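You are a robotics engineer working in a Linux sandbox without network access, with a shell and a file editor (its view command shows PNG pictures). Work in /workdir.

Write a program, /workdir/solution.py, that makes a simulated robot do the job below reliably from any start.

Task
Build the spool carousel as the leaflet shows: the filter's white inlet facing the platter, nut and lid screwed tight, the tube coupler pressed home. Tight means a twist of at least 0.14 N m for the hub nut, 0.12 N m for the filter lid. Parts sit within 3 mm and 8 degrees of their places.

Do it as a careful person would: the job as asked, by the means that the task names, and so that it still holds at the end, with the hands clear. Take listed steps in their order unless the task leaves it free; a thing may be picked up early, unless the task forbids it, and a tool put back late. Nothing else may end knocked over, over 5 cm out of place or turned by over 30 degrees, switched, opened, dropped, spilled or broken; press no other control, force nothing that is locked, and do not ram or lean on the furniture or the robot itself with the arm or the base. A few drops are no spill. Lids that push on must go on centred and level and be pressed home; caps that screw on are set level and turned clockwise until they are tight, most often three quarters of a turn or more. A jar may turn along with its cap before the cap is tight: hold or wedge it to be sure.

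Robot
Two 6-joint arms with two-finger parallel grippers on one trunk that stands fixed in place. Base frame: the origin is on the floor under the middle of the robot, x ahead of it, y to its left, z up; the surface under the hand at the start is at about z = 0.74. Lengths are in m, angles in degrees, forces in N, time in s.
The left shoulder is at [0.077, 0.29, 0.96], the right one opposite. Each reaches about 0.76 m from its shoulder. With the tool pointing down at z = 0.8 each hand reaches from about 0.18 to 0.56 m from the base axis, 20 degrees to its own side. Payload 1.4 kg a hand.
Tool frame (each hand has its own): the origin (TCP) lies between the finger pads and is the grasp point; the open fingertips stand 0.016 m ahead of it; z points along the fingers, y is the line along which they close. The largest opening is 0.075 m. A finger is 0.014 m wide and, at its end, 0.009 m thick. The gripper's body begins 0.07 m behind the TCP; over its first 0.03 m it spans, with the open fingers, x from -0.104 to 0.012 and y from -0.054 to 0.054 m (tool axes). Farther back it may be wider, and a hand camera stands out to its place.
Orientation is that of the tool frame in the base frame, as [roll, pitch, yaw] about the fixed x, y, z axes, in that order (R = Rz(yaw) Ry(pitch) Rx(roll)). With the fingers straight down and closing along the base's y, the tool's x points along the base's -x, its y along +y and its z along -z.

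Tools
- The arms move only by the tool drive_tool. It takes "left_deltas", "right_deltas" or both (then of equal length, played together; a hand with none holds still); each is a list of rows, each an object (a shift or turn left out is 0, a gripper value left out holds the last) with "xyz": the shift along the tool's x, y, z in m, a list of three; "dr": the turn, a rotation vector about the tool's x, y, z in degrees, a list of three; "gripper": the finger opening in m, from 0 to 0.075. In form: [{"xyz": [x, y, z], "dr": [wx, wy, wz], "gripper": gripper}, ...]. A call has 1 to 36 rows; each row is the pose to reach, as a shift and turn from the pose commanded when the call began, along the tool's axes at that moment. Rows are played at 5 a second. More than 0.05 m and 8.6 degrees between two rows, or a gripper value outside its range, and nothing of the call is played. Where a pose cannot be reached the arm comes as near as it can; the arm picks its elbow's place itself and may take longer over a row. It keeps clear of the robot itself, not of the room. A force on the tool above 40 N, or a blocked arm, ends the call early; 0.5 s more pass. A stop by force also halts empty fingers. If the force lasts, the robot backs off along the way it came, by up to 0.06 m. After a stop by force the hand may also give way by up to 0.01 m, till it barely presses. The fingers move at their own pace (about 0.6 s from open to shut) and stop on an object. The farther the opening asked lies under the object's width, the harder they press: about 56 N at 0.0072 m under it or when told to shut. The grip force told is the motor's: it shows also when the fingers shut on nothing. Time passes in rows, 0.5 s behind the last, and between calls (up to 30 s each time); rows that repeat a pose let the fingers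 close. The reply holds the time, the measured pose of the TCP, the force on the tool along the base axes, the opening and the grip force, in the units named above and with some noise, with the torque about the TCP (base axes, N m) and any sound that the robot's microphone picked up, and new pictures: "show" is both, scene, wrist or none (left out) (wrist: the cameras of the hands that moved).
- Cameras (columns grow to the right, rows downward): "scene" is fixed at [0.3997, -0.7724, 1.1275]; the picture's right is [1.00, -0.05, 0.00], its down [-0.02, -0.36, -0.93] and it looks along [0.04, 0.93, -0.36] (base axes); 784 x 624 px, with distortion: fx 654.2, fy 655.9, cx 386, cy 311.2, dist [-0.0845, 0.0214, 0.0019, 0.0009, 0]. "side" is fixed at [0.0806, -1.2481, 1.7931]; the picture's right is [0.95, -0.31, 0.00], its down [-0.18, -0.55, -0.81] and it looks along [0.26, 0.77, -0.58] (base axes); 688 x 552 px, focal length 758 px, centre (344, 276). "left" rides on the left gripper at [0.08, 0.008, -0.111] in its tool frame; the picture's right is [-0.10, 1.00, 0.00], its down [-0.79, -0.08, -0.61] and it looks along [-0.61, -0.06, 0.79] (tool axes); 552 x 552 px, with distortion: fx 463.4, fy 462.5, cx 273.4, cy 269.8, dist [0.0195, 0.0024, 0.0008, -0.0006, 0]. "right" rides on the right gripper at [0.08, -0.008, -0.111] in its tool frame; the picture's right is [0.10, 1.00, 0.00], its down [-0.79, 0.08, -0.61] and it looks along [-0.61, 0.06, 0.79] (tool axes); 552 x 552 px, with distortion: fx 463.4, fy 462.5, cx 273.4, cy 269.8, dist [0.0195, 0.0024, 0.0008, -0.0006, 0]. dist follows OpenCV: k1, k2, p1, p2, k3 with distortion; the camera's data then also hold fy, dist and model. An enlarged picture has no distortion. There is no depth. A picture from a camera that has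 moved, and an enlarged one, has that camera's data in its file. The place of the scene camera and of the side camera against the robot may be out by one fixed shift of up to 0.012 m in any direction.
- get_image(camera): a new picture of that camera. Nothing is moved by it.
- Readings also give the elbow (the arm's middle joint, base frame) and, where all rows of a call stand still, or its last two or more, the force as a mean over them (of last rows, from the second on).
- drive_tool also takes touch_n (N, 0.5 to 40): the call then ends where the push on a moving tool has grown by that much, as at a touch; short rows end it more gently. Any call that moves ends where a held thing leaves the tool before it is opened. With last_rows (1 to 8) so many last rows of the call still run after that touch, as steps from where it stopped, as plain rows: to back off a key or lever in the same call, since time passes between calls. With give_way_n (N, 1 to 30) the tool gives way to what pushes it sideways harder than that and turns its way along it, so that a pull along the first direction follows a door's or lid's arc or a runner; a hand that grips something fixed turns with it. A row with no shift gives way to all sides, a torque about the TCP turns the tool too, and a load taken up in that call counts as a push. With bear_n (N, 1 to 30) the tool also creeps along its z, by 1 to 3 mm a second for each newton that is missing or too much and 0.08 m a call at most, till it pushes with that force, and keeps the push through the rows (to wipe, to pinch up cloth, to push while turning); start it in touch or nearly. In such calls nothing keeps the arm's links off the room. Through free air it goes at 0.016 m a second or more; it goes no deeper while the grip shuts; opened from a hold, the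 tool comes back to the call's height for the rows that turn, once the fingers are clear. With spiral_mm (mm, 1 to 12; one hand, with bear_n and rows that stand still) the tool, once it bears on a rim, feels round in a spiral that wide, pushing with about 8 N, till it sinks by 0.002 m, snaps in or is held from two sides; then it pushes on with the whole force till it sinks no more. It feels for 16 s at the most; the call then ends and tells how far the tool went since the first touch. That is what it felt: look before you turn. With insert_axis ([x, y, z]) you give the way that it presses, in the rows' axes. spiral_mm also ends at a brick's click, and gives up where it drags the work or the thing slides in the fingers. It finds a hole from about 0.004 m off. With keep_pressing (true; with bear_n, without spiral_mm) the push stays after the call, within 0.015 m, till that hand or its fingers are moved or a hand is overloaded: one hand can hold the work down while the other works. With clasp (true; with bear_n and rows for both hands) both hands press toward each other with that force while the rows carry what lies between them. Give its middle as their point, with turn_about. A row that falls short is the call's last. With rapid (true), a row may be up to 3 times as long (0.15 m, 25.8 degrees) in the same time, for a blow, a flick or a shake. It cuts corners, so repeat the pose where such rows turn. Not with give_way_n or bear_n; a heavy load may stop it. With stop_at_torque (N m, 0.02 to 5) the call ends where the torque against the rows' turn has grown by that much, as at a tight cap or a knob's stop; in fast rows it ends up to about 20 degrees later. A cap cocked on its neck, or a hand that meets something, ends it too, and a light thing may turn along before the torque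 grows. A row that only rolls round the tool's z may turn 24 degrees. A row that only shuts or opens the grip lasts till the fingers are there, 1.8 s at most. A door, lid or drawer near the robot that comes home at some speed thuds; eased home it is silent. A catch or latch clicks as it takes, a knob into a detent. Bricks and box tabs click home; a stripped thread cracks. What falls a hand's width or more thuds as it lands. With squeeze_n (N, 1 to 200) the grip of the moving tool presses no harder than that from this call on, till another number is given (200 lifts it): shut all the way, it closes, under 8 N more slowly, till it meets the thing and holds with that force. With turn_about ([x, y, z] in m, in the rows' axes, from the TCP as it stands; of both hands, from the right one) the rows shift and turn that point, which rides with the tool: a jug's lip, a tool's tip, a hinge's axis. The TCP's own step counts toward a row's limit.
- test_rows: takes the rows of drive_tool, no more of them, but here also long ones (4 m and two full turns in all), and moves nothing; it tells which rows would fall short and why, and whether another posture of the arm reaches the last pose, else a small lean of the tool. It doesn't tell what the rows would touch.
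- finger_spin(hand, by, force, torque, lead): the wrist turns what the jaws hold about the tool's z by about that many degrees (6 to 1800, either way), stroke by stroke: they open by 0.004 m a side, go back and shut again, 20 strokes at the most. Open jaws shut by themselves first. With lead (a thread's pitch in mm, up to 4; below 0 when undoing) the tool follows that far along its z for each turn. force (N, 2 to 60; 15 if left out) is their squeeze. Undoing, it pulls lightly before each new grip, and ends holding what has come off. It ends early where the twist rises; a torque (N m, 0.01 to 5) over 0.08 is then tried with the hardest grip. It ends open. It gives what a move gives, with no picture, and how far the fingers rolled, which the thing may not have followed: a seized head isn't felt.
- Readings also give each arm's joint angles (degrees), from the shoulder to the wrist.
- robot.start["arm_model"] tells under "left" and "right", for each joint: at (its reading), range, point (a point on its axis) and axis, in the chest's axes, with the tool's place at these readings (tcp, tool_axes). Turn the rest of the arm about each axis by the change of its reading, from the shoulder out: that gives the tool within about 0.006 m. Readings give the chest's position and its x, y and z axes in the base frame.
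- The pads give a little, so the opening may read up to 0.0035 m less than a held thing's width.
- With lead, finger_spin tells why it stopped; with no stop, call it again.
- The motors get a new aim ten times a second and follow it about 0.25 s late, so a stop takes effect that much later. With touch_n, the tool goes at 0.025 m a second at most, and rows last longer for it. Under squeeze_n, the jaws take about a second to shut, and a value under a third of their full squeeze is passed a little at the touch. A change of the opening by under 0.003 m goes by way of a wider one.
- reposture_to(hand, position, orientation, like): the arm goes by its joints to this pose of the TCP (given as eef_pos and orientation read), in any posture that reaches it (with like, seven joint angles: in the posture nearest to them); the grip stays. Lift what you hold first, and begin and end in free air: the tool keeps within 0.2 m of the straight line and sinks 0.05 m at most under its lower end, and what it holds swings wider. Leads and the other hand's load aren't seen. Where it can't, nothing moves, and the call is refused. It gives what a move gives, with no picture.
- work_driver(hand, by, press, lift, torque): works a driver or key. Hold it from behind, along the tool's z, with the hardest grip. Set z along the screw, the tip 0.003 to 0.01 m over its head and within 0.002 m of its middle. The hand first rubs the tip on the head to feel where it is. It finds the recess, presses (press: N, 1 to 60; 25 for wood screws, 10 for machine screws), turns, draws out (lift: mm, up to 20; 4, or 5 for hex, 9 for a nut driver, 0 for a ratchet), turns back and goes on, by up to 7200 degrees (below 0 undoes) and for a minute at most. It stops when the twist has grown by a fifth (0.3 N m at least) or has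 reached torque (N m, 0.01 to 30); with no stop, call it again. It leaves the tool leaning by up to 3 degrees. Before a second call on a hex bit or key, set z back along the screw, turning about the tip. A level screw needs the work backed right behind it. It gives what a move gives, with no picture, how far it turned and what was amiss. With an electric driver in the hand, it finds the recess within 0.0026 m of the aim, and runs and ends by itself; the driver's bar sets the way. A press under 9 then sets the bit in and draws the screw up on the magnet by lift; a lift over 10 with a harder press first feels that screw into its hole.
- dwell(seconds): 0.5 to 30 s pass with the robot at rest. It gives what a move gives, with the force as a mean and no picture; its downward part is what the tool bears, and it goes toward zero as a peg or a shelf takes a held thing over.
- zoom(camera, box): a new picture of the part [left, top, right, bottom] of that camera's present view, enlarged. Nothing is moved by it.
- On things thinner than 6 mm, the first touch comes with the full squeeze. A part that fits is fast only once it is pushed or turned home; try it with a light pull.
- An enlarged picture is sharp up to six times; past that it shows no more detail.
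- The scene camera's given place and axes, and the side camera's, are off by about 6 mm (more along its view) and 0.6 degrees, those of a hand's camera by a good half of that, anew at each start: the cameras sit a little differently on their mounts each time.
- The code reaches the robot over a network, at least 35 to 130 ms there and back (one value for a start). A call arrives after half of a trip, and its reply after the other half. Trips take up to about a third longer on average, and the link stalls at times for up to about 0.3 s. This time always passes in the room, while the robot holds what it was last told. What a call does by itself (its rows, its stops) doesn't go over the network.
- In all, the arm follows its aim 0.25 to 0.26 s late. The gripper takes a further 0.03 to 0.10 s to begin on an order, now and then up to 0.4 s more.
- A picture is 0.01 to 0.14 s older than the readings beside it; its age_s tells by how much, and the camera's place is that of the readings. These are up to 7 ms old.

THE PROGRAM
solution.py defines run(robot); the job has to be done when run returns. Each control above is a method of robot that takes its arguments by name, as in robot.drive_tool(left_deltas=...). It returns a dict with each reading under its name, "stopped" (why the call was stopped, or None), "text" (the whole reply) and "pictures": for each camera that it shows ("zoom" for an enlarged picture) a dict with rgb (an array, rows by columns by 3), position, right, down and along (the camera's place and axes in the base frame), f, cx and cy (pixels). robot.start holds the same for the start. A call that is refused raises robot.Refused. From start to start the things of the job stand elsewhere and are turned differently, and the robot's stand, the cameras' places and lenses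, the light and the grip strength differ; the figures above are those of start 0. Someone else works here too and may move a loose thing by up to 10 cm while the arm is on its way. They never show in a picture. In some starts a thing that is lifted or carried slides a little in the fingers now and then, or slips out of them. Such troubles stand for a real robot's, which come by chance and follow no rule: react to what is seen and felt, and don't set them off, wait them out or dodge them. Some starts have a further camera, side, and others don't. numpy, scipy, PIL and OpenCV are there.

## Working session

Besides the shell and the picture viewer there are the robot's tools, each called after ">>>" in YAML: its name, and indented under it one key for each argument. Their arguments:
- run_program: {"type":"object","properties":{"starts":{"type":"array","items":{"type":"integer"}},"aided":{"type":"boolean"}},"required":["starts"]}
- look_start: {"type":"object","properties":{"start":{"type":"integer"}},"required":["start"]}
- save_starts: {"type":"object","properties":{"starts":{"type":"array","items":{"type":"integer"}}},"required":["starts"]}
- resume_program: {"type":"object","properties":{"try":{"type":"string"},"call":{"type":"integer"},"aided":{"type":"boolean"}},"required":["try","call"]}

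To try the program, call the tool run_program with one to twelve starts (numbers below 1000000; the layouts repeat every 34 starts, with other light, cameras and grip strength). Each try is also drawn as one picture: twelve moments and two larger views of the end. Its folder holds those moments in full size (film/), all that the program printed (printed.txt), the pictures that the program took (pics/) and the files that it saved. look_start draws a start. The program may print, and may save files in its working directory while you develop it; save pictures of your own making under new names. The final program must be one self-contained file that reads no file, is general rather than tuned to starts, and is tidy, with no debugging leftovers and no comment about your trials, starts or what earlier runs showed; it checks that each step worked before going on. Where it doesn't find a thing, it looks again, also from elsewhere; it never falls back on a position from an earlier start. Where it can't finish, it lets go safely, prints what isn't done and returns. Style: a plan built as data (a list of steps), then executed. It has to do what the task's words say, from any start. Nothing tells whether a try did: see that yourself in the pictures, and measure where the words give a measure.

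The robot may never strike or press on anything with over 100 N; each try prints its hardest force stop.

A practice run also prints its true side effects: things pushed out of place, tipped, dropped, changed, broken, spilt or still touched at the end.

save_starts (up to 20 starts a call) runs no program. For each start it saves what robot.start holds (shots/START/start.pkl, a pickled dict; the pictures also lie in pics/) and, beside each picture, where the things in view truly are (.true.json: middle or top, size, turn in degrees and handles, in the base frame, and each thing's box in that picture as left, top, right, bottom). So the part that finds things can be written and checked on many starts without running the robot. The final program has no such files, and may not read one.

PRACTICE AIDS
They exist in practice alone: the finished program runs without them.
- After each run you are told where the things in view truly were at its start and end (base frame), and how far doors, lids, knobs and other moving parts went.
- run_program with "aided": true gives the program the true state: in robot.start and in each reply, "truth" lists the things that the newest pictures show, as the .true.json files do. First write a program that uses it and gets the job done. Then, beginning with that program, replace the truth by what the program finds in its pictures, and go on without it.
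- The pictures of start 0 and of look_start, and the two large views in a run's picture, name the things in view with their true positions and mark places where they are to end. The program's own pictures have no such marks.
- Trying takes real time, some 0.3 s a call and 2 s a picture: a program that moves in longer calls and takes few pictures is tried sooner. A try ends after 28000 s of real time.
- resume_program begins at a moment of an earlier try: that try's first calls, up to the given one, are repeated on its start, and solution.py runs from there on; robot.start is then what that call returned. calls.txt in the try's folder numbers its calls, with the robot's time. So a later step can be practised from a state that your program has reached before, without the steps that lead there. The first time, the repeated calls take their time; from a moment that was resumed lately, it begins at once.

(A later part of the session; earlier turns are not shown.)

```bash
cd /workdir && cat src/f_calibration.py src/g_finding.py src/h_room.py
```

```text
# ---------------------------------------------------------------------------------------------
# Calibration
# ---------------------------------------------------------------------------------------------

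def balance_white(arm, views):
    """Takes the bulk of the pictures, which show mostly the table, for the grey of level GREY."""
    pixels = np.vstack([v.rgb[:v.size[1] // 2:8, ::8].reshape(-1, 3) for v in views]).astype(float)
    pixels = pixels[(pixels.min(1) > 0.6 * np.median(pixels)) & (pixels.max(1) < 250)]
    level = pixels.mean(1, keepdims=True)
    arm.white = np.median(pixels / level, 0) * np.median(level) / GREY


def find_mount(arm, views):
    """Finds how the camera sits on the hand from the outline of the fingers in its pictures."""
    hand = Hand(np.mean([v.source[3] for v in views]))
    frames = [View(v.source[0], arm.told_camera) for v in views]
    hand.radius, best = 0.02, None
    for frame in frames:
        for depth in (-0.008, -0.004, 0, 0.004, 0.008):
            guess = slide(frame, hand, pose(p=arm.told_camera[:3, 2] * depth), 0.012)[0]
            fit = fit_edges([frame], hand, guess, [0.01] * 3 + [0.4 * DEG] * 3, start=2.5 * MM)
            if best is None or fit.share > best.share:
                best = fit
        if best.share > 0.85:
            break
    fit = fit_edges(frames, hand, best.pose, [0.01] * 3 + [0.3 * DEG] * 3, 1.5 * MM, prior=np.eye(4))
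    if fit.share < 0.5:
        raise Trouble(f'the {arm.name} camera does not show the fingers clearly')
    arm.mount = inv(fit.pose)


def lever(arm):
    """Turns a step about one point into the step of a point that lies at `arm` from it."""
    return np.block([[np.eye(3), np.cross(np.eye(3), arm).T], [np.zeros((3, 3)), np.eye(3)]])


def calibrate(arm, sightings, base, spread):
    """Fits an arm's errors to (view, fit) sightings of the base, which lies within `spread` of `base`.

    Gives the base's pose and by how many standard deviations each sighting misses it.
    """
    noise = np.diag([(0.3 * MM) ** 2] * 3 + [(0.08 * DEG) ** 2] * 3)
    facts = [(*view.source[1:3], inv(view.tool) @ fit.pose, np.linalg.inv(np.linalg.inv(fit.info + np.eye(6)) + noise))
             for view, fit in sightings]
    scales, x = np.r_[arm.SPREAD.ravel(), spread], np.zeros(36)
    for tolerance in (1e3, 1e3, 30, 10, 5, 3, 3, 3):
        info, pull, misses = np.eye(36), -x, []
        arm.adjust(arm.USUAL + (x * scales)[:30].reshape(5, 6))
        found = nudged(base, (x * scales)[30:])
        for q, slack, seen, weight in facts:
            angles = q + arm.deviation(q, slack)
            tool = arm.true.forward(angles)
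            miss, point = difference(found, tool @ seen), (tool @ seen)[:3, 3]
            joints = arm.true.jacobian(angles, point)
            J = np.hstack([joints, joints * arm.chain.gravity(q), -joints * slack, lever(point - arm.chain.shoulder),
                           lever(point - tool[:3, 3]) @ np.kron(np.eye(2), tool[:3, :3]), -np.eye(6)]) * scales
            misses.append(np.sqrt(miss @ weight @ miss / 6))
            weighted = J.T @ weight / (1 + (misses[-1] / tolerance) ** 2) ** 2
            info, pull = info + weighted @ J, pull + weighted @ miss
        x = x + np.linalg.solve(info, pull)
    return found, np.array(misses)


# ---------------------------------------------------------------------------------------------
# Finding things
# ---------------------------------------------------------------------------------------------

BENCH = ((0.12, 0.80), (-0.58, 0.58))
FARTHEST = 0.55
ON_THE_LEVEL = [0.01, 0.01, 1e-6, 1e-5, 1e-5, 20 * DEG]


@dataclass(eq=False)
class Thing:
    """Something on the table; `wound` is how many degrees it has been screwed on, `fast` that it is tight or snapped in."""
    kind: str
    pose: np.ndarray
    wound: float = 0.0
    fast: bool = False

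    @property
    def shape(self):
        return SHAPES[self.kind]

    @property
    def middle(self):
        return apply(self.pose, self.shape.middle)

    @property
    def top(self):
        return apply(self.pose, self.shape.corners)[:, 2].max()

    @property
    def upright(self):
        return self.pose[2, 2] > 0.9


def models(things, without=None):
    return [(t.shape, t.pose) for t in things if t is not without]


def on_bench(point):
    return all(low < value < high for value, (low, high) in zip(point, BENCH))


def level_grid(step, height=TABLE, bounds=BENCH):
    x, y = np.meshgrid(*(np.arange(*b, step) for b in bounds), indexing='ij')
    return np.stack([x, y, np.full_like(x, height)], -1)


def blobs(view, colour, height, areas):
    """Where patches of a colour lie, taken to be at `height`, with an area in the given range."""
    mask = cv2.morphologyEx(view.mask(colour).astype(np.uint8), cv2.MORPH_CLOSE, np.ones((5, 5), np.uint8))
    _, _, stats, centres = cv2.connectedComponentsWithStats(mask)
    found = []
    for area, centre in zip(stats[1:, cv2.CC_STAT_AREA], centres[1:]):
        if area >= 8:
            point = view.on_level(centre, height)
            if areas[0] < area * view.pixel_size(point) ** 2 < areas[1] and on_bench(point):
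                found.append(point)
    return found


def spots(view, spot, height):
    """Where a disc is brighter (or darker) than every part of a ring round it, and by how much."""
    cell, (x0, x1), (y0, y1) = min(spot.disc / 2, 2.5), *BENCH
    ground = np.array([[0, cell * MM, x0], [cell * MM, 0, y0], [0, 0, height]]) - np.outer(view.eye, UP)
    onto = view.matrix @ view.place[:3, :3].T @ ground
    size = int((y1 - y0) / MM / cell), int((x1 - x0) / MM / cell)
    inner, outer = (cv2.warpPerspective(pick(spot.sign * view.image, 2), onto, size, flags=cv2.INTER_LINEAR | cv2.WARP_INVERSE_MAP,
                                        borderValue=border) for pick, border in ((np.min, -999), (np.max, 0)))
    reach = round(spot.ring / cell)
    ring = cv2.circle(np.zeros((2 * reach + 1,) * 2, np.uint8), (reach, reach), reach, 1)
    contrast = cv2.blur(inner, (int(1.5 * spot.disc / cell) | 1,) * 2) - cv2.dilate(cv2.blur(outer, (3, 3)), ring)
    rows, columns = np.nonzero((contrast > spot.least) & (contrast == cv2.dilate(contrast, np.ones_like(ring))))
    pixels = np.c_[columns, rows, np.ones(len(rows))] @ onto.T
    return [(view.on_level(pixel[:2] / pixel[2], height), strength)
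            for pixel, strength in zip(pixels, contrast[rows, columns]) if 0 < pixel[2] < FARTHEST]


def floor_under(point, things):
    """The height of the table, or of a plate that lies above it, under a point."""
    heights = [TABLE]
    for thing in things:
        if thing.kind in ('base', 'tray', 'platter'):
            corners, local = thing.shape.solids[0].corners(), apply(inv(thing.pose), point)
            inside = ((local > corners.min(0)) & (local < corners.max(0)))[:2].all()
            if inside and (thing.kind != 'platter' or 0.017 < np.hypot(*local[:2]) < thing.shape.radius):
                heights.append(thing.pose[2, 3] + corners[:, 2].max())
    return max(heights)


def hints(view, kind, rest, things):
    """For each hint in a picture of a part that lies in the manner of `rest`: the poses that it may have."""
    shape, cue = SHAPES[kind], KINDS[kind].cue
    if kind == 'tray':
        held = [(TRAY_SEATS[t.kind][:3, 3], t.pose[:3, 3]) for t in things if t.kind in TRAY_SEATS]
        pairs = [(seat, point, bearing(other - point) - bearing(other_seat - seat))
                 for (seat, point), (other_seat, other) in combinations(held, 2)
                 if abs(np.linalg.norm((other - point)[:2]) - np.linalg.norm(other_seat - seat)) < 0.02]
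        return [[pose(p=[*point[:2], TABLE]) @ spin(angle + turn * DEG) @ pose(p=[*-seat[:2], 0]) for turn in range(-8, 9, 4)]
                for seat, point, angle in pairs[:1]]
    if isinstance(cue, Spot):
        mark = apply(rest, UP * cue.height * MM)
        points = [point for point, _ in spots(view, cue, TABLE + mark[2])]
    else:
        coloured = shape.colours == cue
        mark, area = apply(rest, shape.dots[coloured].mean(0)), shape.area * coloured.mean()
        points = blobs(view, cue, TABLE + mark[2], (0.05 * area, 0.75 * area))
    period = shape.period if rest[2, 2] > 0.9 else np.pi if len(shape.solids) == 1 else 2 * np.pi
    turns = np.arange(-16, 17, 4) * DEG if kind == 'leaflet' else np.arange(1e-6, period + 2e-6, min(period / 2, 0.006 / shape.size) or 1)
    found = []
    for point in points:
        floor = TABLE if kind in TRAY_SEATS and rest is KINDS[kind].rests[0] else floor_under(point, things)
        point = view.on_level(view.project(point), floor + mark[2])
        if view.shows(point[None] + UP * 0.002, models(things)).all():
            found.append([pose(p=[*point[:2], floor]) @ spin(turn) @ pose(p=[*-mark[:2], 0]) @ rest for turn in turns])
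    return found


def in_the_way(view, shape, T, things):
    """The models of those things that may hide some of a shape, or of what is just round it."""
    sight = apply(T, shape.middle) - view.eye
    return models(t for t in things for aside in [t.middle - view.eye]
                  if aside @ aside - (aside @ unit(sight)) ** 2 < (t.shape.size + shape.size + 0.015) ** 2)


def spill(view, shape, T, colour, others):
    """The share of the ground just round a shape that has the shape's colour."""
    middle = apply(T, shape.middle)
    reach = np.linalg.norm((apply(T, shape.corners) - middle)[:, :2], axis=1).max()
    ring = middle + polar(reach + 5 * MM, np.arange(24) * 15 * DEG, 0.0)
    return view.share(colour, ring, others + [(shape, T)])


def best_guess(view, kind, guesses, things, reach=0.012):
    """The (score, pose) of the best of some guesses at a part's pose. A true find scores about 0.6."""
    shape, cue = SHAPES[kind], KINDS[kind].cue
    others = in_the_way(view, shape, guesses[0], things)
    if cue in HUES and kind != 'leaflet' and spill(view, shape, guesses[0], cue, others) > 0.3:
        return 0.0, guesses[0]
    shares = np.array([colour_share(view, shape, T, others) for T in guesses[::4]]).repeat(4)
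    tried = [slide(view, shape, T, reach, others) for T, share in zip(guesses, shares) if share > max(0.3, 0.6 * shares.max())]
    T, edges = max(tried, key=lambda pair: pair[1] * (0.5 + colour_share(view, shape, pair[0], others)), default=(guesses[0], 0.0))
    if edges > 0.3:
        T = fit_edges([view], shape, T, ON_THE_LEVEL, 3 * MM, others).pose
        edges = slide(view, shape, T, 0, others)[1]
    return edges * colour_share(view, shape, T, others), T


def glints(view, things):
    """The (score, pose) of each likely ball in a picture. From afar its outline is too faint to go by."""
    glint, found, circle = KINDS['ball'].cue, [], polar(1.0, np.arange(16) * 22.5 * DEG, 0.0)
    for point, contrast in spots(view, glint, TABLE + glint.height * MM):
        floor = floor_under(point, things)
        point = view.on_level(view.project(point), floor + glint.height * MM)
        T = pose(p=[*point[:2], floor])
        others = in_the_way(view, SHAPES['ball'], T, things)
        if view.shows(np.r_[[point], point + 0.002 * circle], others).all() and view.share('steel', point + 0.006 * circle, others) > 0.75:
            found.append((min(contrast / 55, 1) * min(0.3 + view.share('table', point + 0.022 * circle, others), 1), T))
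    return found


def likeness(view, kind, T, others):
    """How much a part's surface looks as it should in an enlarged picture, from 0 to 1. A ball's is mottled."""
    if kind != 'ball':
        return colour_share(view, SHAPES[kind], T, others)
    count, facing = np.arange(150), view.place[:3, :3].T
    points = polar(np.sqrt(count / 150) * 6 * MM, count * 2.4, 0.0)[:, None] + polar(0.25 * MM, np.arange(6) * 60 * DEG, 0.0)
    patches = view.sample(view.image, view.project(apply(T, SHAPES[kind].middle) + points @ facing))
    return min(np.median(patches.std(1).mean(1)) / 7.8, 1)


def sightings(view, kind, rest, things):
    if kind == 'ball':
        return glints(view, things)
    return [best_guess(view, kind, guesses, things) for guesses in hints(view, kind, rest, things)]


def taken(point, things):
    """Whether a part is already known to lie at a point. On a wide one that is built in, another may have fallen."""
    return any(np.linalg.norm((t.middle - point)[:2]) < min(t.shape.radius, 0.02 if t.pose[2, 3] > TABLE + 0.004 else 1) + 0.004
               for t in things if t.kind not in ('base', 'tray', 'leaflet'))


def search(views, kind, things):
    """The (score, pose) of each place at which the pictures agree on a part of some kind, the best first."""
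    shape, found = SHAPES[kind], []
    for rest in KINDS[kind].rests:
        marks = [(score, T, view) for view in views for score, T in sightings(view, kind, rest, things) if score > 0.15]
        marks = [mark for mark in marks if not taken(apply(mark[1], shape.middle), things)]
        marks.sort(key=lambda mark: -mark[0] / mark[2].pixel_size(mark[1][:3, 3]) ** 0.5)
        while marks:
            _, T, best = marks[0]
            near = [np.linalg.norm(apply(mark[1], shape.middle) - apply(T, shape.middle)) < 0.014 for mark in marks]
            scores = {view: score for score, _, view in reversed([m for m, n in zip(marks, near) if n])}
            marks = [m for m, n in zip(marks, near) if not n]
            dots, limit = apply(T, shape.dots[::10]), min(1.6 * best.pixel_size(T[:3, 3]), FARTHEST / best.focus[0])
            for view in views:
                if view.pixel_size(T[:3, 3]) < limit and view.shows(dots, in_the_way(view, shape, T, things)).mean() > 0.9:
                    scores.setdefault(view, 0.0)
            found.append((np.mean(sorted(scores.values())[-3:]) * (1 - 0.1 / len(scores)) * (1 if rest[2, 2] > 0.9 or kind == 'felt' else 0.7), T))
        if kind != 'felt' and any(score > 0.55 for score, _ in found):
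            break
    return sorted(found, key=lambda pair: -pair[0])


def refine(views, thing, things):
    """A thing's pose from the nearest few pictures together; one alone misjudges how far off a tall or long thing is."""
    shape, others, dots = thing.shape, models(things, thing), apply(thing.pose, thing.shape.dots[::10])
    near = sorted((view for view in views if view.shows(dots).mean() > 0.6), key=lambda view: view.pixel_size(thing.middle))[:4]
    guesses = [thing.pose] + [slide(view, shape, thing.pose, 0.015, others)[0] for view in near]
    return max((fit_edges(near, shape, T, ON_THE_LEVEL, 3 * MM, others) for T in guesses), key=lambda fit: fit.share).pose


def find_base(view, others=lambda T: ()):
    """Searches a picture for the base by its orange socket, allowing for an uncalibrated camera."""
    shape, best = SHAPES['base'], None
    loose = [0.03] * 3 + [4 * DEG] * 3
    for point in blobs(view, 'orange', TABLE + 0.016, (120e-6, 1400e-6)):
        guesses = [pose(rot(UP * a), [*point[:2], TABLE]) @ at(-120) for a in np.arange(0, 360, 7.5) * DEG]
        shares = [colour_share(view, shape, T, others(T)) for T in guesses]
        for i in np.argsort(shares)[::-1][:3]:
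            if shares[i] > 0.55:
                T = slide(view, shape, guesses[i], 0.012, others(guesses[i]))[0]
                for start in (10 * MM, 3 * MM):
                    fit = fit_edges([view], shape, T, loose, start, others(T))
                    T = fit.pose
                if fit.share > 0.55 and fit.seen > 120 and (best is None or fit.share > best.share):
                    best = fit
    return best


def find_wall(views):
    """How far to the left the table's grey gives way to the wall's warmer tint."""
    grid = level_grid(0.004, bounds=((0.32, 0.72), (0.34, 0.70)))[::3]
    rise, count = np.zeros(grid.shape[1] - 8), np.zeros(grid.shape[1] - 8)
    for view in views:
        red, _, blue = np.moveaxis(view.sample(view.image, view.project(grid)), -1, 0)
        tint = np.where(view.shows(grid.reshape(-1, 3)).reshape(red.shape), (red - blue) / (red + blue + 1), np.nan)
        steps = np.clip(tint[:, 8:] - tint[:, :-8], -0.02, 0.02)
        rise, count = rise + np.nansum(steps, 0), count + np.isfinite(steps).sum(0)
    return grid[0, np.convolve(rise / (count + 5), np.ones(7), 'same').argmax() + 4, 1]


def find_clutter(views, things):
    """Boxes round the coloured things that are not of the kit."""
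    cells = level_grid(0.005, TABLE + 0.01)
    votes = np.zeros(cells.shape[:2])
    for view in views:
        pixels = view.project(cells)
        inside = ((pixels > 0) & (pixels < view.size - 1)).all(-1)
        u, v = pixels[inside].round().astype(int).T
        votes[inside] += view.mask('vivid')[v, u] - 1.0 * view.mask('table')[v, u]
    known = Room([box for t in things for box in footprints(t.shape, t.pose)], wall=1.0).distance(cells - UP * 0.009)
    count, labels = cv2.connectedComponents(((votes > 0) & (known > 0.015)).astype(np.uint8))
    patches = [cells[labels == k][:, :2].astype(np.float32) for k in range(1, count)]
    return [(*centre, angle * DEG, size[0] / 2, size[1] / 2, 0.005, TABLE + 0.03)
            for centre, size, angle in (cv2.minAreaRect(patch) for patch in patches if len(patch) >= 4)]


# ---------------------------------------------------------------------------------------------
# Keeping clear of things
# ---------------------------------------------------------------------------------------------

def hull(opening):
    """Spheres (x, y, z, radius) that cover the hand and its camera, in the tool's frame."""
    half = opening / 2 / MM
    finger = [(x, y, z, 1) for x in (-6, 0, 6) for y in (1, 8) for z in (15, 7)]
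    finger += [(x, 4.5, z, 5) for z, far in ((4, -14), (-4, -21), (-12, -28)) for x in np.arange(2, far, -7.0)]
    finger += [(x, y, z, 8) for z, far, ys in ((-24, -38, (7,)), (-36, -52, (8, 12)), (-48, -74, (8, 17)), (-58, -96, (8, 23)))
               for x in np.arange(0, far, -12.0) for y in ys]
    spheres = [(x, side * (half + y), z, r) for x, y, z, r in finger for side in (-1, 1)]
    spheres += [(x, y, -76, 15) for x in np.linspace(-92, 0, 5) for y in np.linspace(-42, 42, 5)]
    spheres += [(-48, 0, z, 42) for z in (-115, -160, -205, -245)] + [(x, 0, -130, 14) for x in (10, 30, 50)]
    return np.array(spheres + [(88, 0, -125, 28)]) * MM


def footprints(shape, T):
    """Upright, rounded boxes (x, y, angle, half length, half width, rounding, top) around a shape's solids."""
    boxes = []
    for solid in shape.solids:
        frame = T @ solid.frame
        corners = apply(frame, solid.corners())
        if isinstance(solid, Turned) and abs(frame[2, 2]) > 0.97:
            boxes.append((*corners[:, :2].mean(0), 0, 0, 0, solid.radius, corners[:, 2].max()))
        else:
            centre, size, angle = cv2.minAreaRect(corners[:, :2].astype(np.float32))
            boxes.append((*centre, angle * DEG, size[0] / 2, size[1] / 2, 0, corners[:, 2].max()))
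    return boxes


class Room:
    """What stands on and around the table: boxes that reach down to it, the leaning leaflet and the wall."""

    def __init__(self, boxes=(), leaflet=None, wall=0.42):
        self.boxes, self.leaflet, self.wall = np.array(list(boxes) + footprints(SHELF, np.eye(4))), leaflet, wall

    def distance(self, points):
        """How far points are from the nearest obstacle; distances over 0.1 may come out too large."""
        x, y, z = np.moveaxis(points, -1, 0)
        gaps = self.wall - y
        if self.leaflet is not None:
            sheet = SHAPES['leaflet'].solids[0]
            up, along, ahead = np.moveaxis(apply(inv(self.leaflet @ sheet.frame), points), -1, 0)
            low, high = sheet.points.min(0), sheet.points.max(0)
            gaps = np.minimum(gaps, np.maximum.reduce([ahead, up - high[0], along - high[1], low[1] - along]))
        low, high = np.array([x.min(), y.min(), z.min()]) - 0.1, np.array([x.max(), y.max()]) + 0.1
        for cx, cy, angle, length, width, rounding, top in self.boxes.astype(points.dtype):
            reach = np.hypot(length, width) + rounding
            if top > low[2] and low[0] - reach < cx < high[0] + reach and low[1] - reach < cy < high[1] + reach:
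                c, s = np.cos(angle), np.sin(angle)
                u, v = abs(c * (x - cx) + s * (y - cy)) - length, abs(c * (y - cy) - s * (x - cx)) - width
                aside = np.hypot(np.maximum(u, 0), np.maximum(v, 0)) + np.minimum(np.maximum(u, v), 0) - rounding
                above = z - top
                gap = np.hypot(np.maximum(aside, 0), np.maximum(above, 0)) + np.minimum(np.maximum(aside, above), 0)
                gaps = np.minimum(gaps, gap)
        return gaps

    def gaps(self, poses, spheres):
        """The distance from any obstacle of spheres that ride with each of some poses. Small ones may graze the table."""
        poses = np.asarray(poses, np.float32).reshape(-1, 4, 4)
        points = spheres[:, :3].astype(np.float32) @ poses[:, :3, :3].transpose(0, 2, 1) + poses[:, None, :3, 3]
        table = points[..., 2] - TABLE + np.where(spheres[:, 3] > 6 * MM, 0, 6 * MM)
        return np.minimum(self.distance(points), table) - spheres[:, 3]

    def clearance(self, poses, spheres):
        return self.gaps(poses, spheres).min(1)


def bearing_of(arm, point):
    """The direction in which a point lies from an arm's shoulder."""
    return bearing(point - arm.chain.shoulder)


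def above(arm, T, height):
    """A pose raised by `height` and, where the arm is too short for that, drawn in towards it."""
    inward = -polar(1.0, bearing_of(arm, T[:3, 3]), 0.0)
    poses = np.array([shifted(T, UP * height + inward * d) for d in np.arange(0, 0.1, 0.001)])
    room = arm.room(poses)
    good = room > min(2 * DEG, arm.room(T))
    return poses[good.argmax() if good.any() else room.argmax()]


def sweep(arm, start, end, step):
    """Poses along the straight line between two postures in joint space."""
    a, b = arm.true.inverse(start), arm.true.inverse(end)
    poses = [arm.true.forward(a + (b - a) * t) for t in np.linspace(0, 1, 7)]
    moves = np.array([difference(p, q) for p, q in zip(poses[1:], poses)])
    rows = 6 * max(np.linalg.norm(moves[:, :3], axis=1).max() / step, np.linalg.norm(moves[:, 3:], axis=1).max() / (8.8 * DEG))
    return [arm.true.forward(a + (b - a) * t) for t in eased(rows)]


def route(arm, end, room, spheres, step=0.045):
    """A way to a pose: up as far as needed, across, and down."""
    start, best = arm.goal, None
    wanted = min(0.022, room.clearance([start, end], spheres).min() + 0.015)
    for level in min(start[2, 3], end[2, 3]) + np.arange(0, 0.26, 0.02):
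        up, down = (max(level - T[2, 3], 0) for T in (start, end))
        ends = np.array([above(arm, start, up), above(arm, end, down)])
        if arm.room(ends).min() < 0:
            continue
        across = sweep(arm, *ends, 0.015)
        gap = room.clearance(across, spheres).min()
        if best is None or gap > best[0] + MM:
            best = gap, up, down, ends
        if gap >= wanted:
            break
    if best is None or best[0] < 2 * MM:
        raise Trouble(f'no clear way for the {arm.name} arm')
    _, up, down, ends = best
    rise = [above(arm, start, up * t) for t in eased(up / 0.035)] if up else []
    sink = [above(arm, end, down * (1 - t)) for t in eased(down / 0.03)] if down else []
    return rise + sweep(arm, *ends, step) + sink


def viewpoints(arm, point, room, distances):
    """Tool poses from which the camera sees a point well clear of the fingers."""
    poses = [tool_pose((0, 0, 0), bearing_of(arm, point) + turn * DEG, pitch * DEG)
             for turn, pitch in product(range(-90, 91, 15), range(-25, 45, 5))]
    sight = unit(np.array([0, -0.19, 1]))
    poses = np.array([shifted(T, point - apply(T @ arm.camera, sight * d)) for T in poses for d in distances])
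    poses = poses[arm.room(poses) > 4 * DEG]
    if len(poses):
        hidden = SHELF.solids[0].blocks((poses @ arm.camera)[:, :3, 3], point - [0.02, 0, 0])
        poses = poses[(room.clearance(poses, hull(WIDE_OPEN)) > 0.02) & ~hidden]
    return poses
```

```bash
cd /workdir && cat src/i_bench.py src/j_grasps.py
```

```text
# ---------------------------------------------------------------------------------------------
# The bench: the arms, and what they have seen
# ---------------------------------------------------------------------------------------------

# Where the left hand goes to look over the table (x, y, z, yaw and pitch in degrees); the right one mirrors it.
SURVEY = [(0.22, 0.16, 0.95, 15, -20), (0.26, 0.08, 1.0, 30, 0), (0.26, 0.28, 1.0, 45, 0), (0.30, 0.28, 1.0, 75, 0),
          (0.50, 0.28, 0.95, 45, 10), (0.46, 0.28, 1.0, 15, 10), (0.46, 0.12, 0.95, -30, 10), (0.30, 0.16, 1.0, -60, 10)]
# Until it has been seen, the table is taken to be covered with things, and with taller ones at the back.
UNSEEN = [(0.45, 0, 0, 0.3, 0.6, 0, 0.84), (0.88, 0, 0, 0.3, 0.6, 0, 0.93), (0.93, 0, 0, 0.3, 0.6, 0, 1.01)]
CLOSE_BY = [3 * MM, 3 * MM, 0.3 * MM, 0.3 * DEG, 0.3 * DEG, 10 * DEG]


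class Bench:
    """Keeps the poses of the things that are known; `built` lists those that are in their places."""

    def __init__(self, robot, plan):
        self.arms = [Arm(robot, 'left', 1), Arm(robot, 'right', -1)]
        self.counts = Counter(['leaflet', 'tray'] + [step.kind for step in plan])
        self.things, self.built, self.mistakes = [], [], []
        self.clutter, self.wall, self.area = UNSEEN, 0.42, None
        self.working = None

    def all(self, kind):
        return [t for t in self.things if t.kind == kind]

    def loose(self, kind):
        return [t for t in self.all(kind) if t not in self.built]

    @property
    def base(self):
        return self.built[0]

    def besides(self, *things):
        return [t for t in self.things if t not in things]

    # Getting about

    def room(self, arm, *ignored):
        """What an arm must keep clear of."""
        side = arm.chain.side
        body = [(0.07, 0.3 * side, 0, 0, 0, 0.06, 1.1), (0.2, -0.33 * side, 0, 0.2, 0.08, 0, 1.4)]
        boxes = [box for t in self.besides(*ignored) if t.kind != 'leaflet'
                 for box in footprints(t.shape, t.pose) if box[-1] > TABLE + 7.5 * MM]
        return Room(boxes + body + self.clutter, next((t.pose for t in self.all('leaflet')), None), self.wall)

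    def go(self, arm, T, grip=None, load=None, show=True):
        """Takes an arm to a pose, with the other one out of its way."""
        if self.working not in (None, arm):
            self.park(self.working)
        self.working = arm
        spheres = hull(max(arm.width, grip or 0))
        room = self.room(arm)
        if load:
            spheres, room = np.vstack([spheres, load.spheres]), self.room(arm, load.part)
        arm.follow(route(arm, T, room, spheres, 0.03 if load else 0.045), hold=2, grip=grip, show=show)

    def park(self, arm):
        self.working = None
        self.go(arm, tool_pose([0.27, 0.33 * arm.chain.side, 1.05], 0, 14 * DEG), show=False)
        self.working = None

    def tour(self, arm, poses):
        """Pictures from those of some poses that an arm gets to."""
        views = []
        for T in poses:
            with suppress(Trouble):
                self.go(arm, T, WIDE_OPEN)
                views.append(arm.look())
        return views

    def survey(self, arm, variant=0):
        """Pictures of an arm's half of the table; each variant looks from somewhat different places."""
        side, shift = arm.chain.side, (-1) ** variant * min(variant, 1) * np.array([0.02, 0.04, 0, 12, 0])
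        return self.tour(arm, [tool_pose([x, y * side, z], yaw * side * DEG, pitch * DEG)
                               for x, y, z, yaw, pitch in SURVEY + shift])

    def circle(self, arm, point, count, distances=(0.22, 0.28, 0.35)):
        """Poses, as different as may be, from which an arm sees a point."""
        poses = viewpoints(arm, point, self.room(arm), distances)
        angles = arm.true.inverse(poses)
        easy = (angles[:, 1] > -15 * DEG) & (abs(angles[:, 5]) < 85 * DEG)
        poses, angles = poses[easy], angles[easy] * [2, 1.5, 1.5, 1.5, 2.5, 0.7]
        chosen = [np.linalg.norm(angles - angles.mean(0), axis=1).argmin()] if len(poses) else []
        while 0 < len(chosen) < count:
            chosen.append(np.linalg.norm(angles[:, None] - angles[chosen], axis=2).min(1).argmax())
        return poses[chosen[:1] + sorted(chosen[1:], key=lambda i: angles[i, 5])]

    def looks(self, arm, point, count, distances, load=None):
        """Pictures of a point, for as long as they are asked for: from where the hand is, then from round about."""
        yield arm.look()
        for T in self.circle(arm, point, count, distances):
            self.go(arm, T, load=load)
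            yield arm.look()

    # Getting to know the table

    def prepare(self):
        """Looks the table over, calibrates both arms on the base and finds the parts."""
        for arm in self.arms:
            arm.anchor()
            self.park(arm)
        pictures, base = {arm: [] for arm in self.arms}, None
        for variant in range(3):
            for arm in self.arms:
                views = self.survey(arm, variant)
                balance_white(arm, views)
                find_mount(arm, views)
                pictures[arm] += [view.source for view in views]
            fits = [fit for arm in self.arms for source in pictures[arm] if (fit := find_base(arm.view(*source)))]
            if fits:
                base = max(fits, key=lambda fit: (fit.share - 0.45) * fit.seen).pose
                break
        if base is None:
            raise Trouble('the base is not to be seen')
        base = pose(p=[*base[:2, 3], TABLE]) @ spin(heading(base))
        for arm, freedom in zip(self.arms[::-1], (1.0, 1e-4)):
            base = self.calibrate_on(arm, base, np.array([0.03, 0.03, 1e-5, 1e-5, 1e-5, 0.1]) * freedom + 1e-6)
        self.things = [Thing('base', base)]
        self.built = self.things[:]
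        views = [arm.view(*source) for arm in self.arms for source in pictures[arm]]
        self.take_stock(views)
        for variant in (1, 2):
            if self.missing():
                views += [view for arm in self.arms[::-1] for view in self.survey(arm, variant)]
                self.take_stock(views[-2 * len(SURVEY):])
        if not self.all('leaflet'):
            raise Trouble('the leaflet is not to be seen')
        places = np.array([t.middle[:2] for t in self.things if t.kind != 'leaflet'])
        beyond = (0.45, places[:, 1].min() - 0.4, 0, 0.4, 0.3, 0, TABLE + 0.085)
        self.wall, self.clutter, self.area = find_wall(views), find_clutter(views, self.things) + [beyond], ConvexHull(places)

    def calibrate_on(self, arm, base, spread):
        """Calibrates an arm on pictures of the base from all sides. Gives the base's pose."""
        shape = SHAPES['base']
        for distances in ((0.22, 0.28, 0.35), (0.25, 0.32), (0.24, 0.3, 0.38)):
            seen, misses = [], np.array([])
            for T in self.circle(arm, apply(base, [0.025, 0, 0]), 8, distances):
                for view in self.tour(arm, [T]):
                    fit = fit_edges([view], shape, slide(view, shape, base, 0.025)[0], [0.02] * 3 + [2 * DEG] * 3, 5 * MM)
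                    fit = fit if fit.share > 0.6 else find_base(view)
                    if fit:
                        seen.append((view, fit))
                        found, misses = calibrate(arm, seen, base, spread)
                        base = found if misses[-1] < 3 else base
            log(arm.name, 'calibration', misses.round(1), np.array([f.share for _, f in seen]))  #DEV
            if (misses < 3).sum() >= max(5, len(misses) - 2):
                return found
            spread = np.array([0.03, 0.03, 1e-5, 1e-5, 1e-5, 0.1])
        raise Trouble(f'the {arm.name} arm could not be calibrated')

    def missing(self):
        return [kind for kind in KINDS if len(self.all(kind)) < self.counts[kind]]

    def take_stock(self, views):
        """Searches pictures for whatever is missing."""
        known = len(self.things)
        for kind in self.missing():
            for score, T in search(views, kind, self.things):
                thing = Thing(kind, T)
                refuted = any(k == kind and np.linalg.norm(thing.middle - p) < 0.012 for k, p in self.mistakes)
                if score > (0.4 if refuted or kind == 'ball' else 0.25) and kind in self.missing() and not taken(thing.middle, self.all(kind)):
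                    self.things.append(thing)
                    log('found', kind, round(score, 2), T[:3, 3] / MM, 'lying' * int(T[2, 2] < 0.9))  #DEV
        for thing in reversed(self.things[known:]):
            if thing.kind == 'post' and thing.upright and self.all('tray'):
                thing.pose = raised(thing.pose, floor_under(thing.middle, self.things) - thing.pose[2, 3])
            if thing.kind in ('post', 'tray'):
                thing.pose = refine(views, thing, self.things)

    def lose(self, part):
        """Forgets a part that is not where it was thought to be, and looks for it."""
        self.things.remove(part)
        self.mistakes.append((part.kind, part.middle))
        self.recover(part.kind, np.r_[part.middle[:2], TABLE])

    def recover(self, kind, point):
        """Looks for a part that has gone from a point: first round there, then all over the table."""
        arms = sorted(self.arms, key=lambda arm: np.linalg.norm(point - arm.chain.shoulder))
        known = len(self.all(kind))
        self.take_stock(self.tour(arms[0], self.circle(arms[0], point, 3, (0.25, 0.3))))
        for variant, arm in product(range(3), arms):
            if len(self.all(kind)) == known:
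                self.take_stock(self.survey(arm, variant))

    # Keeping track

    def shift(self, thing, T):
        """Takes a new pose for a thing; what is built moves with the base, and the balls with their cage."""
        for part in self.built[1:]:
            if thing is self.base or (thing.kind, part.kind) == ('cage', 'ball'):
                part.pose = T @ inv(thing.pose) @ part.pose
        thing.pose = T

    def track(self, view, thing, reach=0.014):
        """Brings a thing's pose up to date from a picture. Tells whether it was found near where it should be."""
        others = self.besides(thing)
        if thing.kind == 'ball':
            near = [(score, T) for score, T in glints(view, others) if apart(T, thing.pose) < reach]
            score, T = max(near, key=lambda pair: pair[0], default=(0.0, None))
        else:
            score, T = best_guess(view, thing.kind, [thing.pose], others, reach)
        if score > 0.4:
            self.shift(thing, T)
        return score > 0.4

    def track_around(self, view, point, *ignored):
        """Brings up to date what lies round a point and shows well in a picture."""
        for thing in self.besides(*ignored, *self.built):
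            dots = apply(thing.pose, thing.shape.dots[::5])
            near = np.linalg.norm(thing.middle - point) < 0.1 + thing.shape.radius
            if near and thing.kind != 'leaflet' and view.shows(dots).mean() > (0.25 if thing.kind == 'tray' else 0.7):
                self.track(view, thing)

    def measure(self, arm, thing, guesses=None, spread=CLOSE_BY, reach=0.006, view=None):
        """Fits a thing to an enlarged picture. Gives the fit, or None if the thing isn't there."""
        view = view or arm.zoom(thing.middle, thing.shape.size + reach + 0.002)
        shape, guesses = thing.shape, guesses or [thing.pose]
        others = in_the_way(view, shape, thing.pose, self.besides(thing))
        turns = np.arange(-2, 3) * shape.period / 5 if 0 < shape.period < 2 else [0]
        tried = [pair for T in guesses for turn in turns for pair in slides(view, shape, T @ spin(turn), reach, others, 3)]
        fit = best_fit(view, shape, tried, spread, others)
        colours = likeness(view, thing.kind, fit.pose, others)
        show(view, f'{thing.kind} {fit.share:.2f} {colours:.2f}', [(shape, fit.pose, others)])  #DEV
        log('  measure', thing.kind, f'{fit.share:.2f} {colours:.2f} {fit.seen:.0f}', step_text(fit.pose, thing.pose))  #DEV
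        return fit if fit.share > 0.3 and colours > 0.5 and fit.seen > 10 else None


# ---------------------------------------------------------------------------------------------
# Choosing how to hold a part
# ---------------------------------------------------------------------------------------------

YAWS = np.arange(0, 360, 10)
PAD = np.array([0, 0, 11 * MM])
ELBOW_ROOM = 11 * MM
HOVER = 22 * MM
AWKWARD = 7.0


@dataclass(frozen=True)
class Seat:
    """Where a part is to go. It may be turned there by any multiple of `turns` degrees.

    It begins to engage `entry` above its pose, and the fingers let go of it `drop` above it.
    """
    pose: np.ndarray
    turns: int = 10
    entry: float = 0.0
    drop: float = 0.0
    stroke: int = 0


def grasps(part, things):
    """Tool poses in a part's frame, by pitch and yaw. The part's axis runs through PAD."""
    tips = KINDS[part.kind].tips * MM
    if part.upright:
        pitches, tips = np.r_[-20:46:5], max(tips, floor_under(part.middle, things) - part.pose[2, 3] - 1.5 * MM)
    else:
        pitches = np.r_[-80:-40:5, 45:81:5]
    heights = tips + 5 * MM * np.cos(pitches * DEG) + 6 * MM * abs(np.sin(pitches * DEG))
    if part.kind == 'ball':
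        caged = any(t.kind == 'cage' and apart(t.pose, part.pose) < t.shape.radius + 0.01 for t in things)
        heights[:] = part.shape.radius + 3.5 * MM * caged
    row = [tool_pose(UP * height, 0, pitch * DEG) @ pose(p=-PAD) for height, pitch in zip(heights, pitches)]
    return np.array([spin(yaw * DEG) for yaw in YAWS]) @ np.array(row)[:, None]


def shortfall(value, enough):
    return np.maximum(1 - value / enough, 0) ** 2


def effort(arm, poses, room, opening, lift, fussiness):
    """How awkward each of some tool poses is; infinite where the hand cannot get down to it from `lift` above.

    `fussiness` is how much it matters that the camera looks down steeply, which makes it judge distances well.
    """
    T = poses.reshape(-1, 4, 4)
    reach = np.minimum(arm.room(T), arm.room(pose(p=UP * lift) @ T))
    costs, within = np.full(len(T), np.inf), reach > 3 * DEG
    if within.any():
        T, eye, spheres = T[within], arm.camera[:3, 3], hull(opening)
        gaps = room.gaps(T, spheres)
        fingers, body = (gaps[:, chosen].min(1) for chosen in (spheres[:, 3] < 6 * MM, spheres[:, 3] > 6 * MM))
        sight = room.clearance(T, np.c_[np.linspace(0.25 * eye, eye, 12), np.full(12, 7 * MM)])
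        slant = np.arccos(T[:, 2, :3] @ unit(eye - PAD))
        q = arm.true.inverse(T)
        costs[within] = (3 * shortfall(reach[within], 20 * DEG) + 5 * shortfall(fingers, 7 * MM) + 3 * shortfall(body, 22 * MM)
                         + 3 * (sight < 0) + fussiness * (np.maximum(slant - 30 * DEG, 0) / (20 * DEG)) ** 2
                         + 0.2 * q[:, 5] ** 2 + 4 * np.minimum(q[:, 1], 0) ** 2 + 0.5 * np.arccos(-T[:, 2, 2].clip(-1, 1)) ** 2
                         + np.where((fingers > 0.5 * MM) & (body > 4 * MM), 0, np.inf))
    return costs.reshape(poses.shape[:-2])


def taking_effort(arm, part, table, room):
    """The effort of taking a part with each grasp of a table."""
    kind, poses = KINDS[part.kind], part.pose @ table
    allowed = np.isin(YAWS, kind.sides) & (abs(poses[..., 2, 1]) < 0.18) & (poses[..., 2, 2] < -0.6)
    costs = np.full(allowed.shape, np.inf)
    costs[allowed] = effort(arm, poses[allowed], room, kind.width * MM + ELBOW_ROOM, 0.025, 0.3)
    return costs + 30 * poses[..., 2, 1] ** 2


def putting_effort(arm, kind, table, seat, room):
    """The effort of putting a part in its seat with the tool at each pose of a table, and of turning it there."""
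    costs = effort(arm, raised(seat.pose, seat.drop) @ table, room, KINDS[kind].width * MM + 8 * MM,
                   seat.entry - seat.drop + HOVER, 1.0 if seat.entry else 0.1)
    return np.mean([np.roll(costs, k, -1) for k in range(seat.stroke // 10 + 1)], 0)


def best_turned(costs, turns):
    """For each grasp the least cost, if the part may be turned by multiples of `turns` degrees."""
    return np.min([np.roll(costs, turn // 10, -1) for turn in range(0, 360, turns)], 0)


def unlike(poses, T):
    """Roughly the angle by which each of some poses is turned from T."""
    return np.linalg.norm(poses[..., :3, :3] - T[:3, :3], axis=(-2, -1))
```

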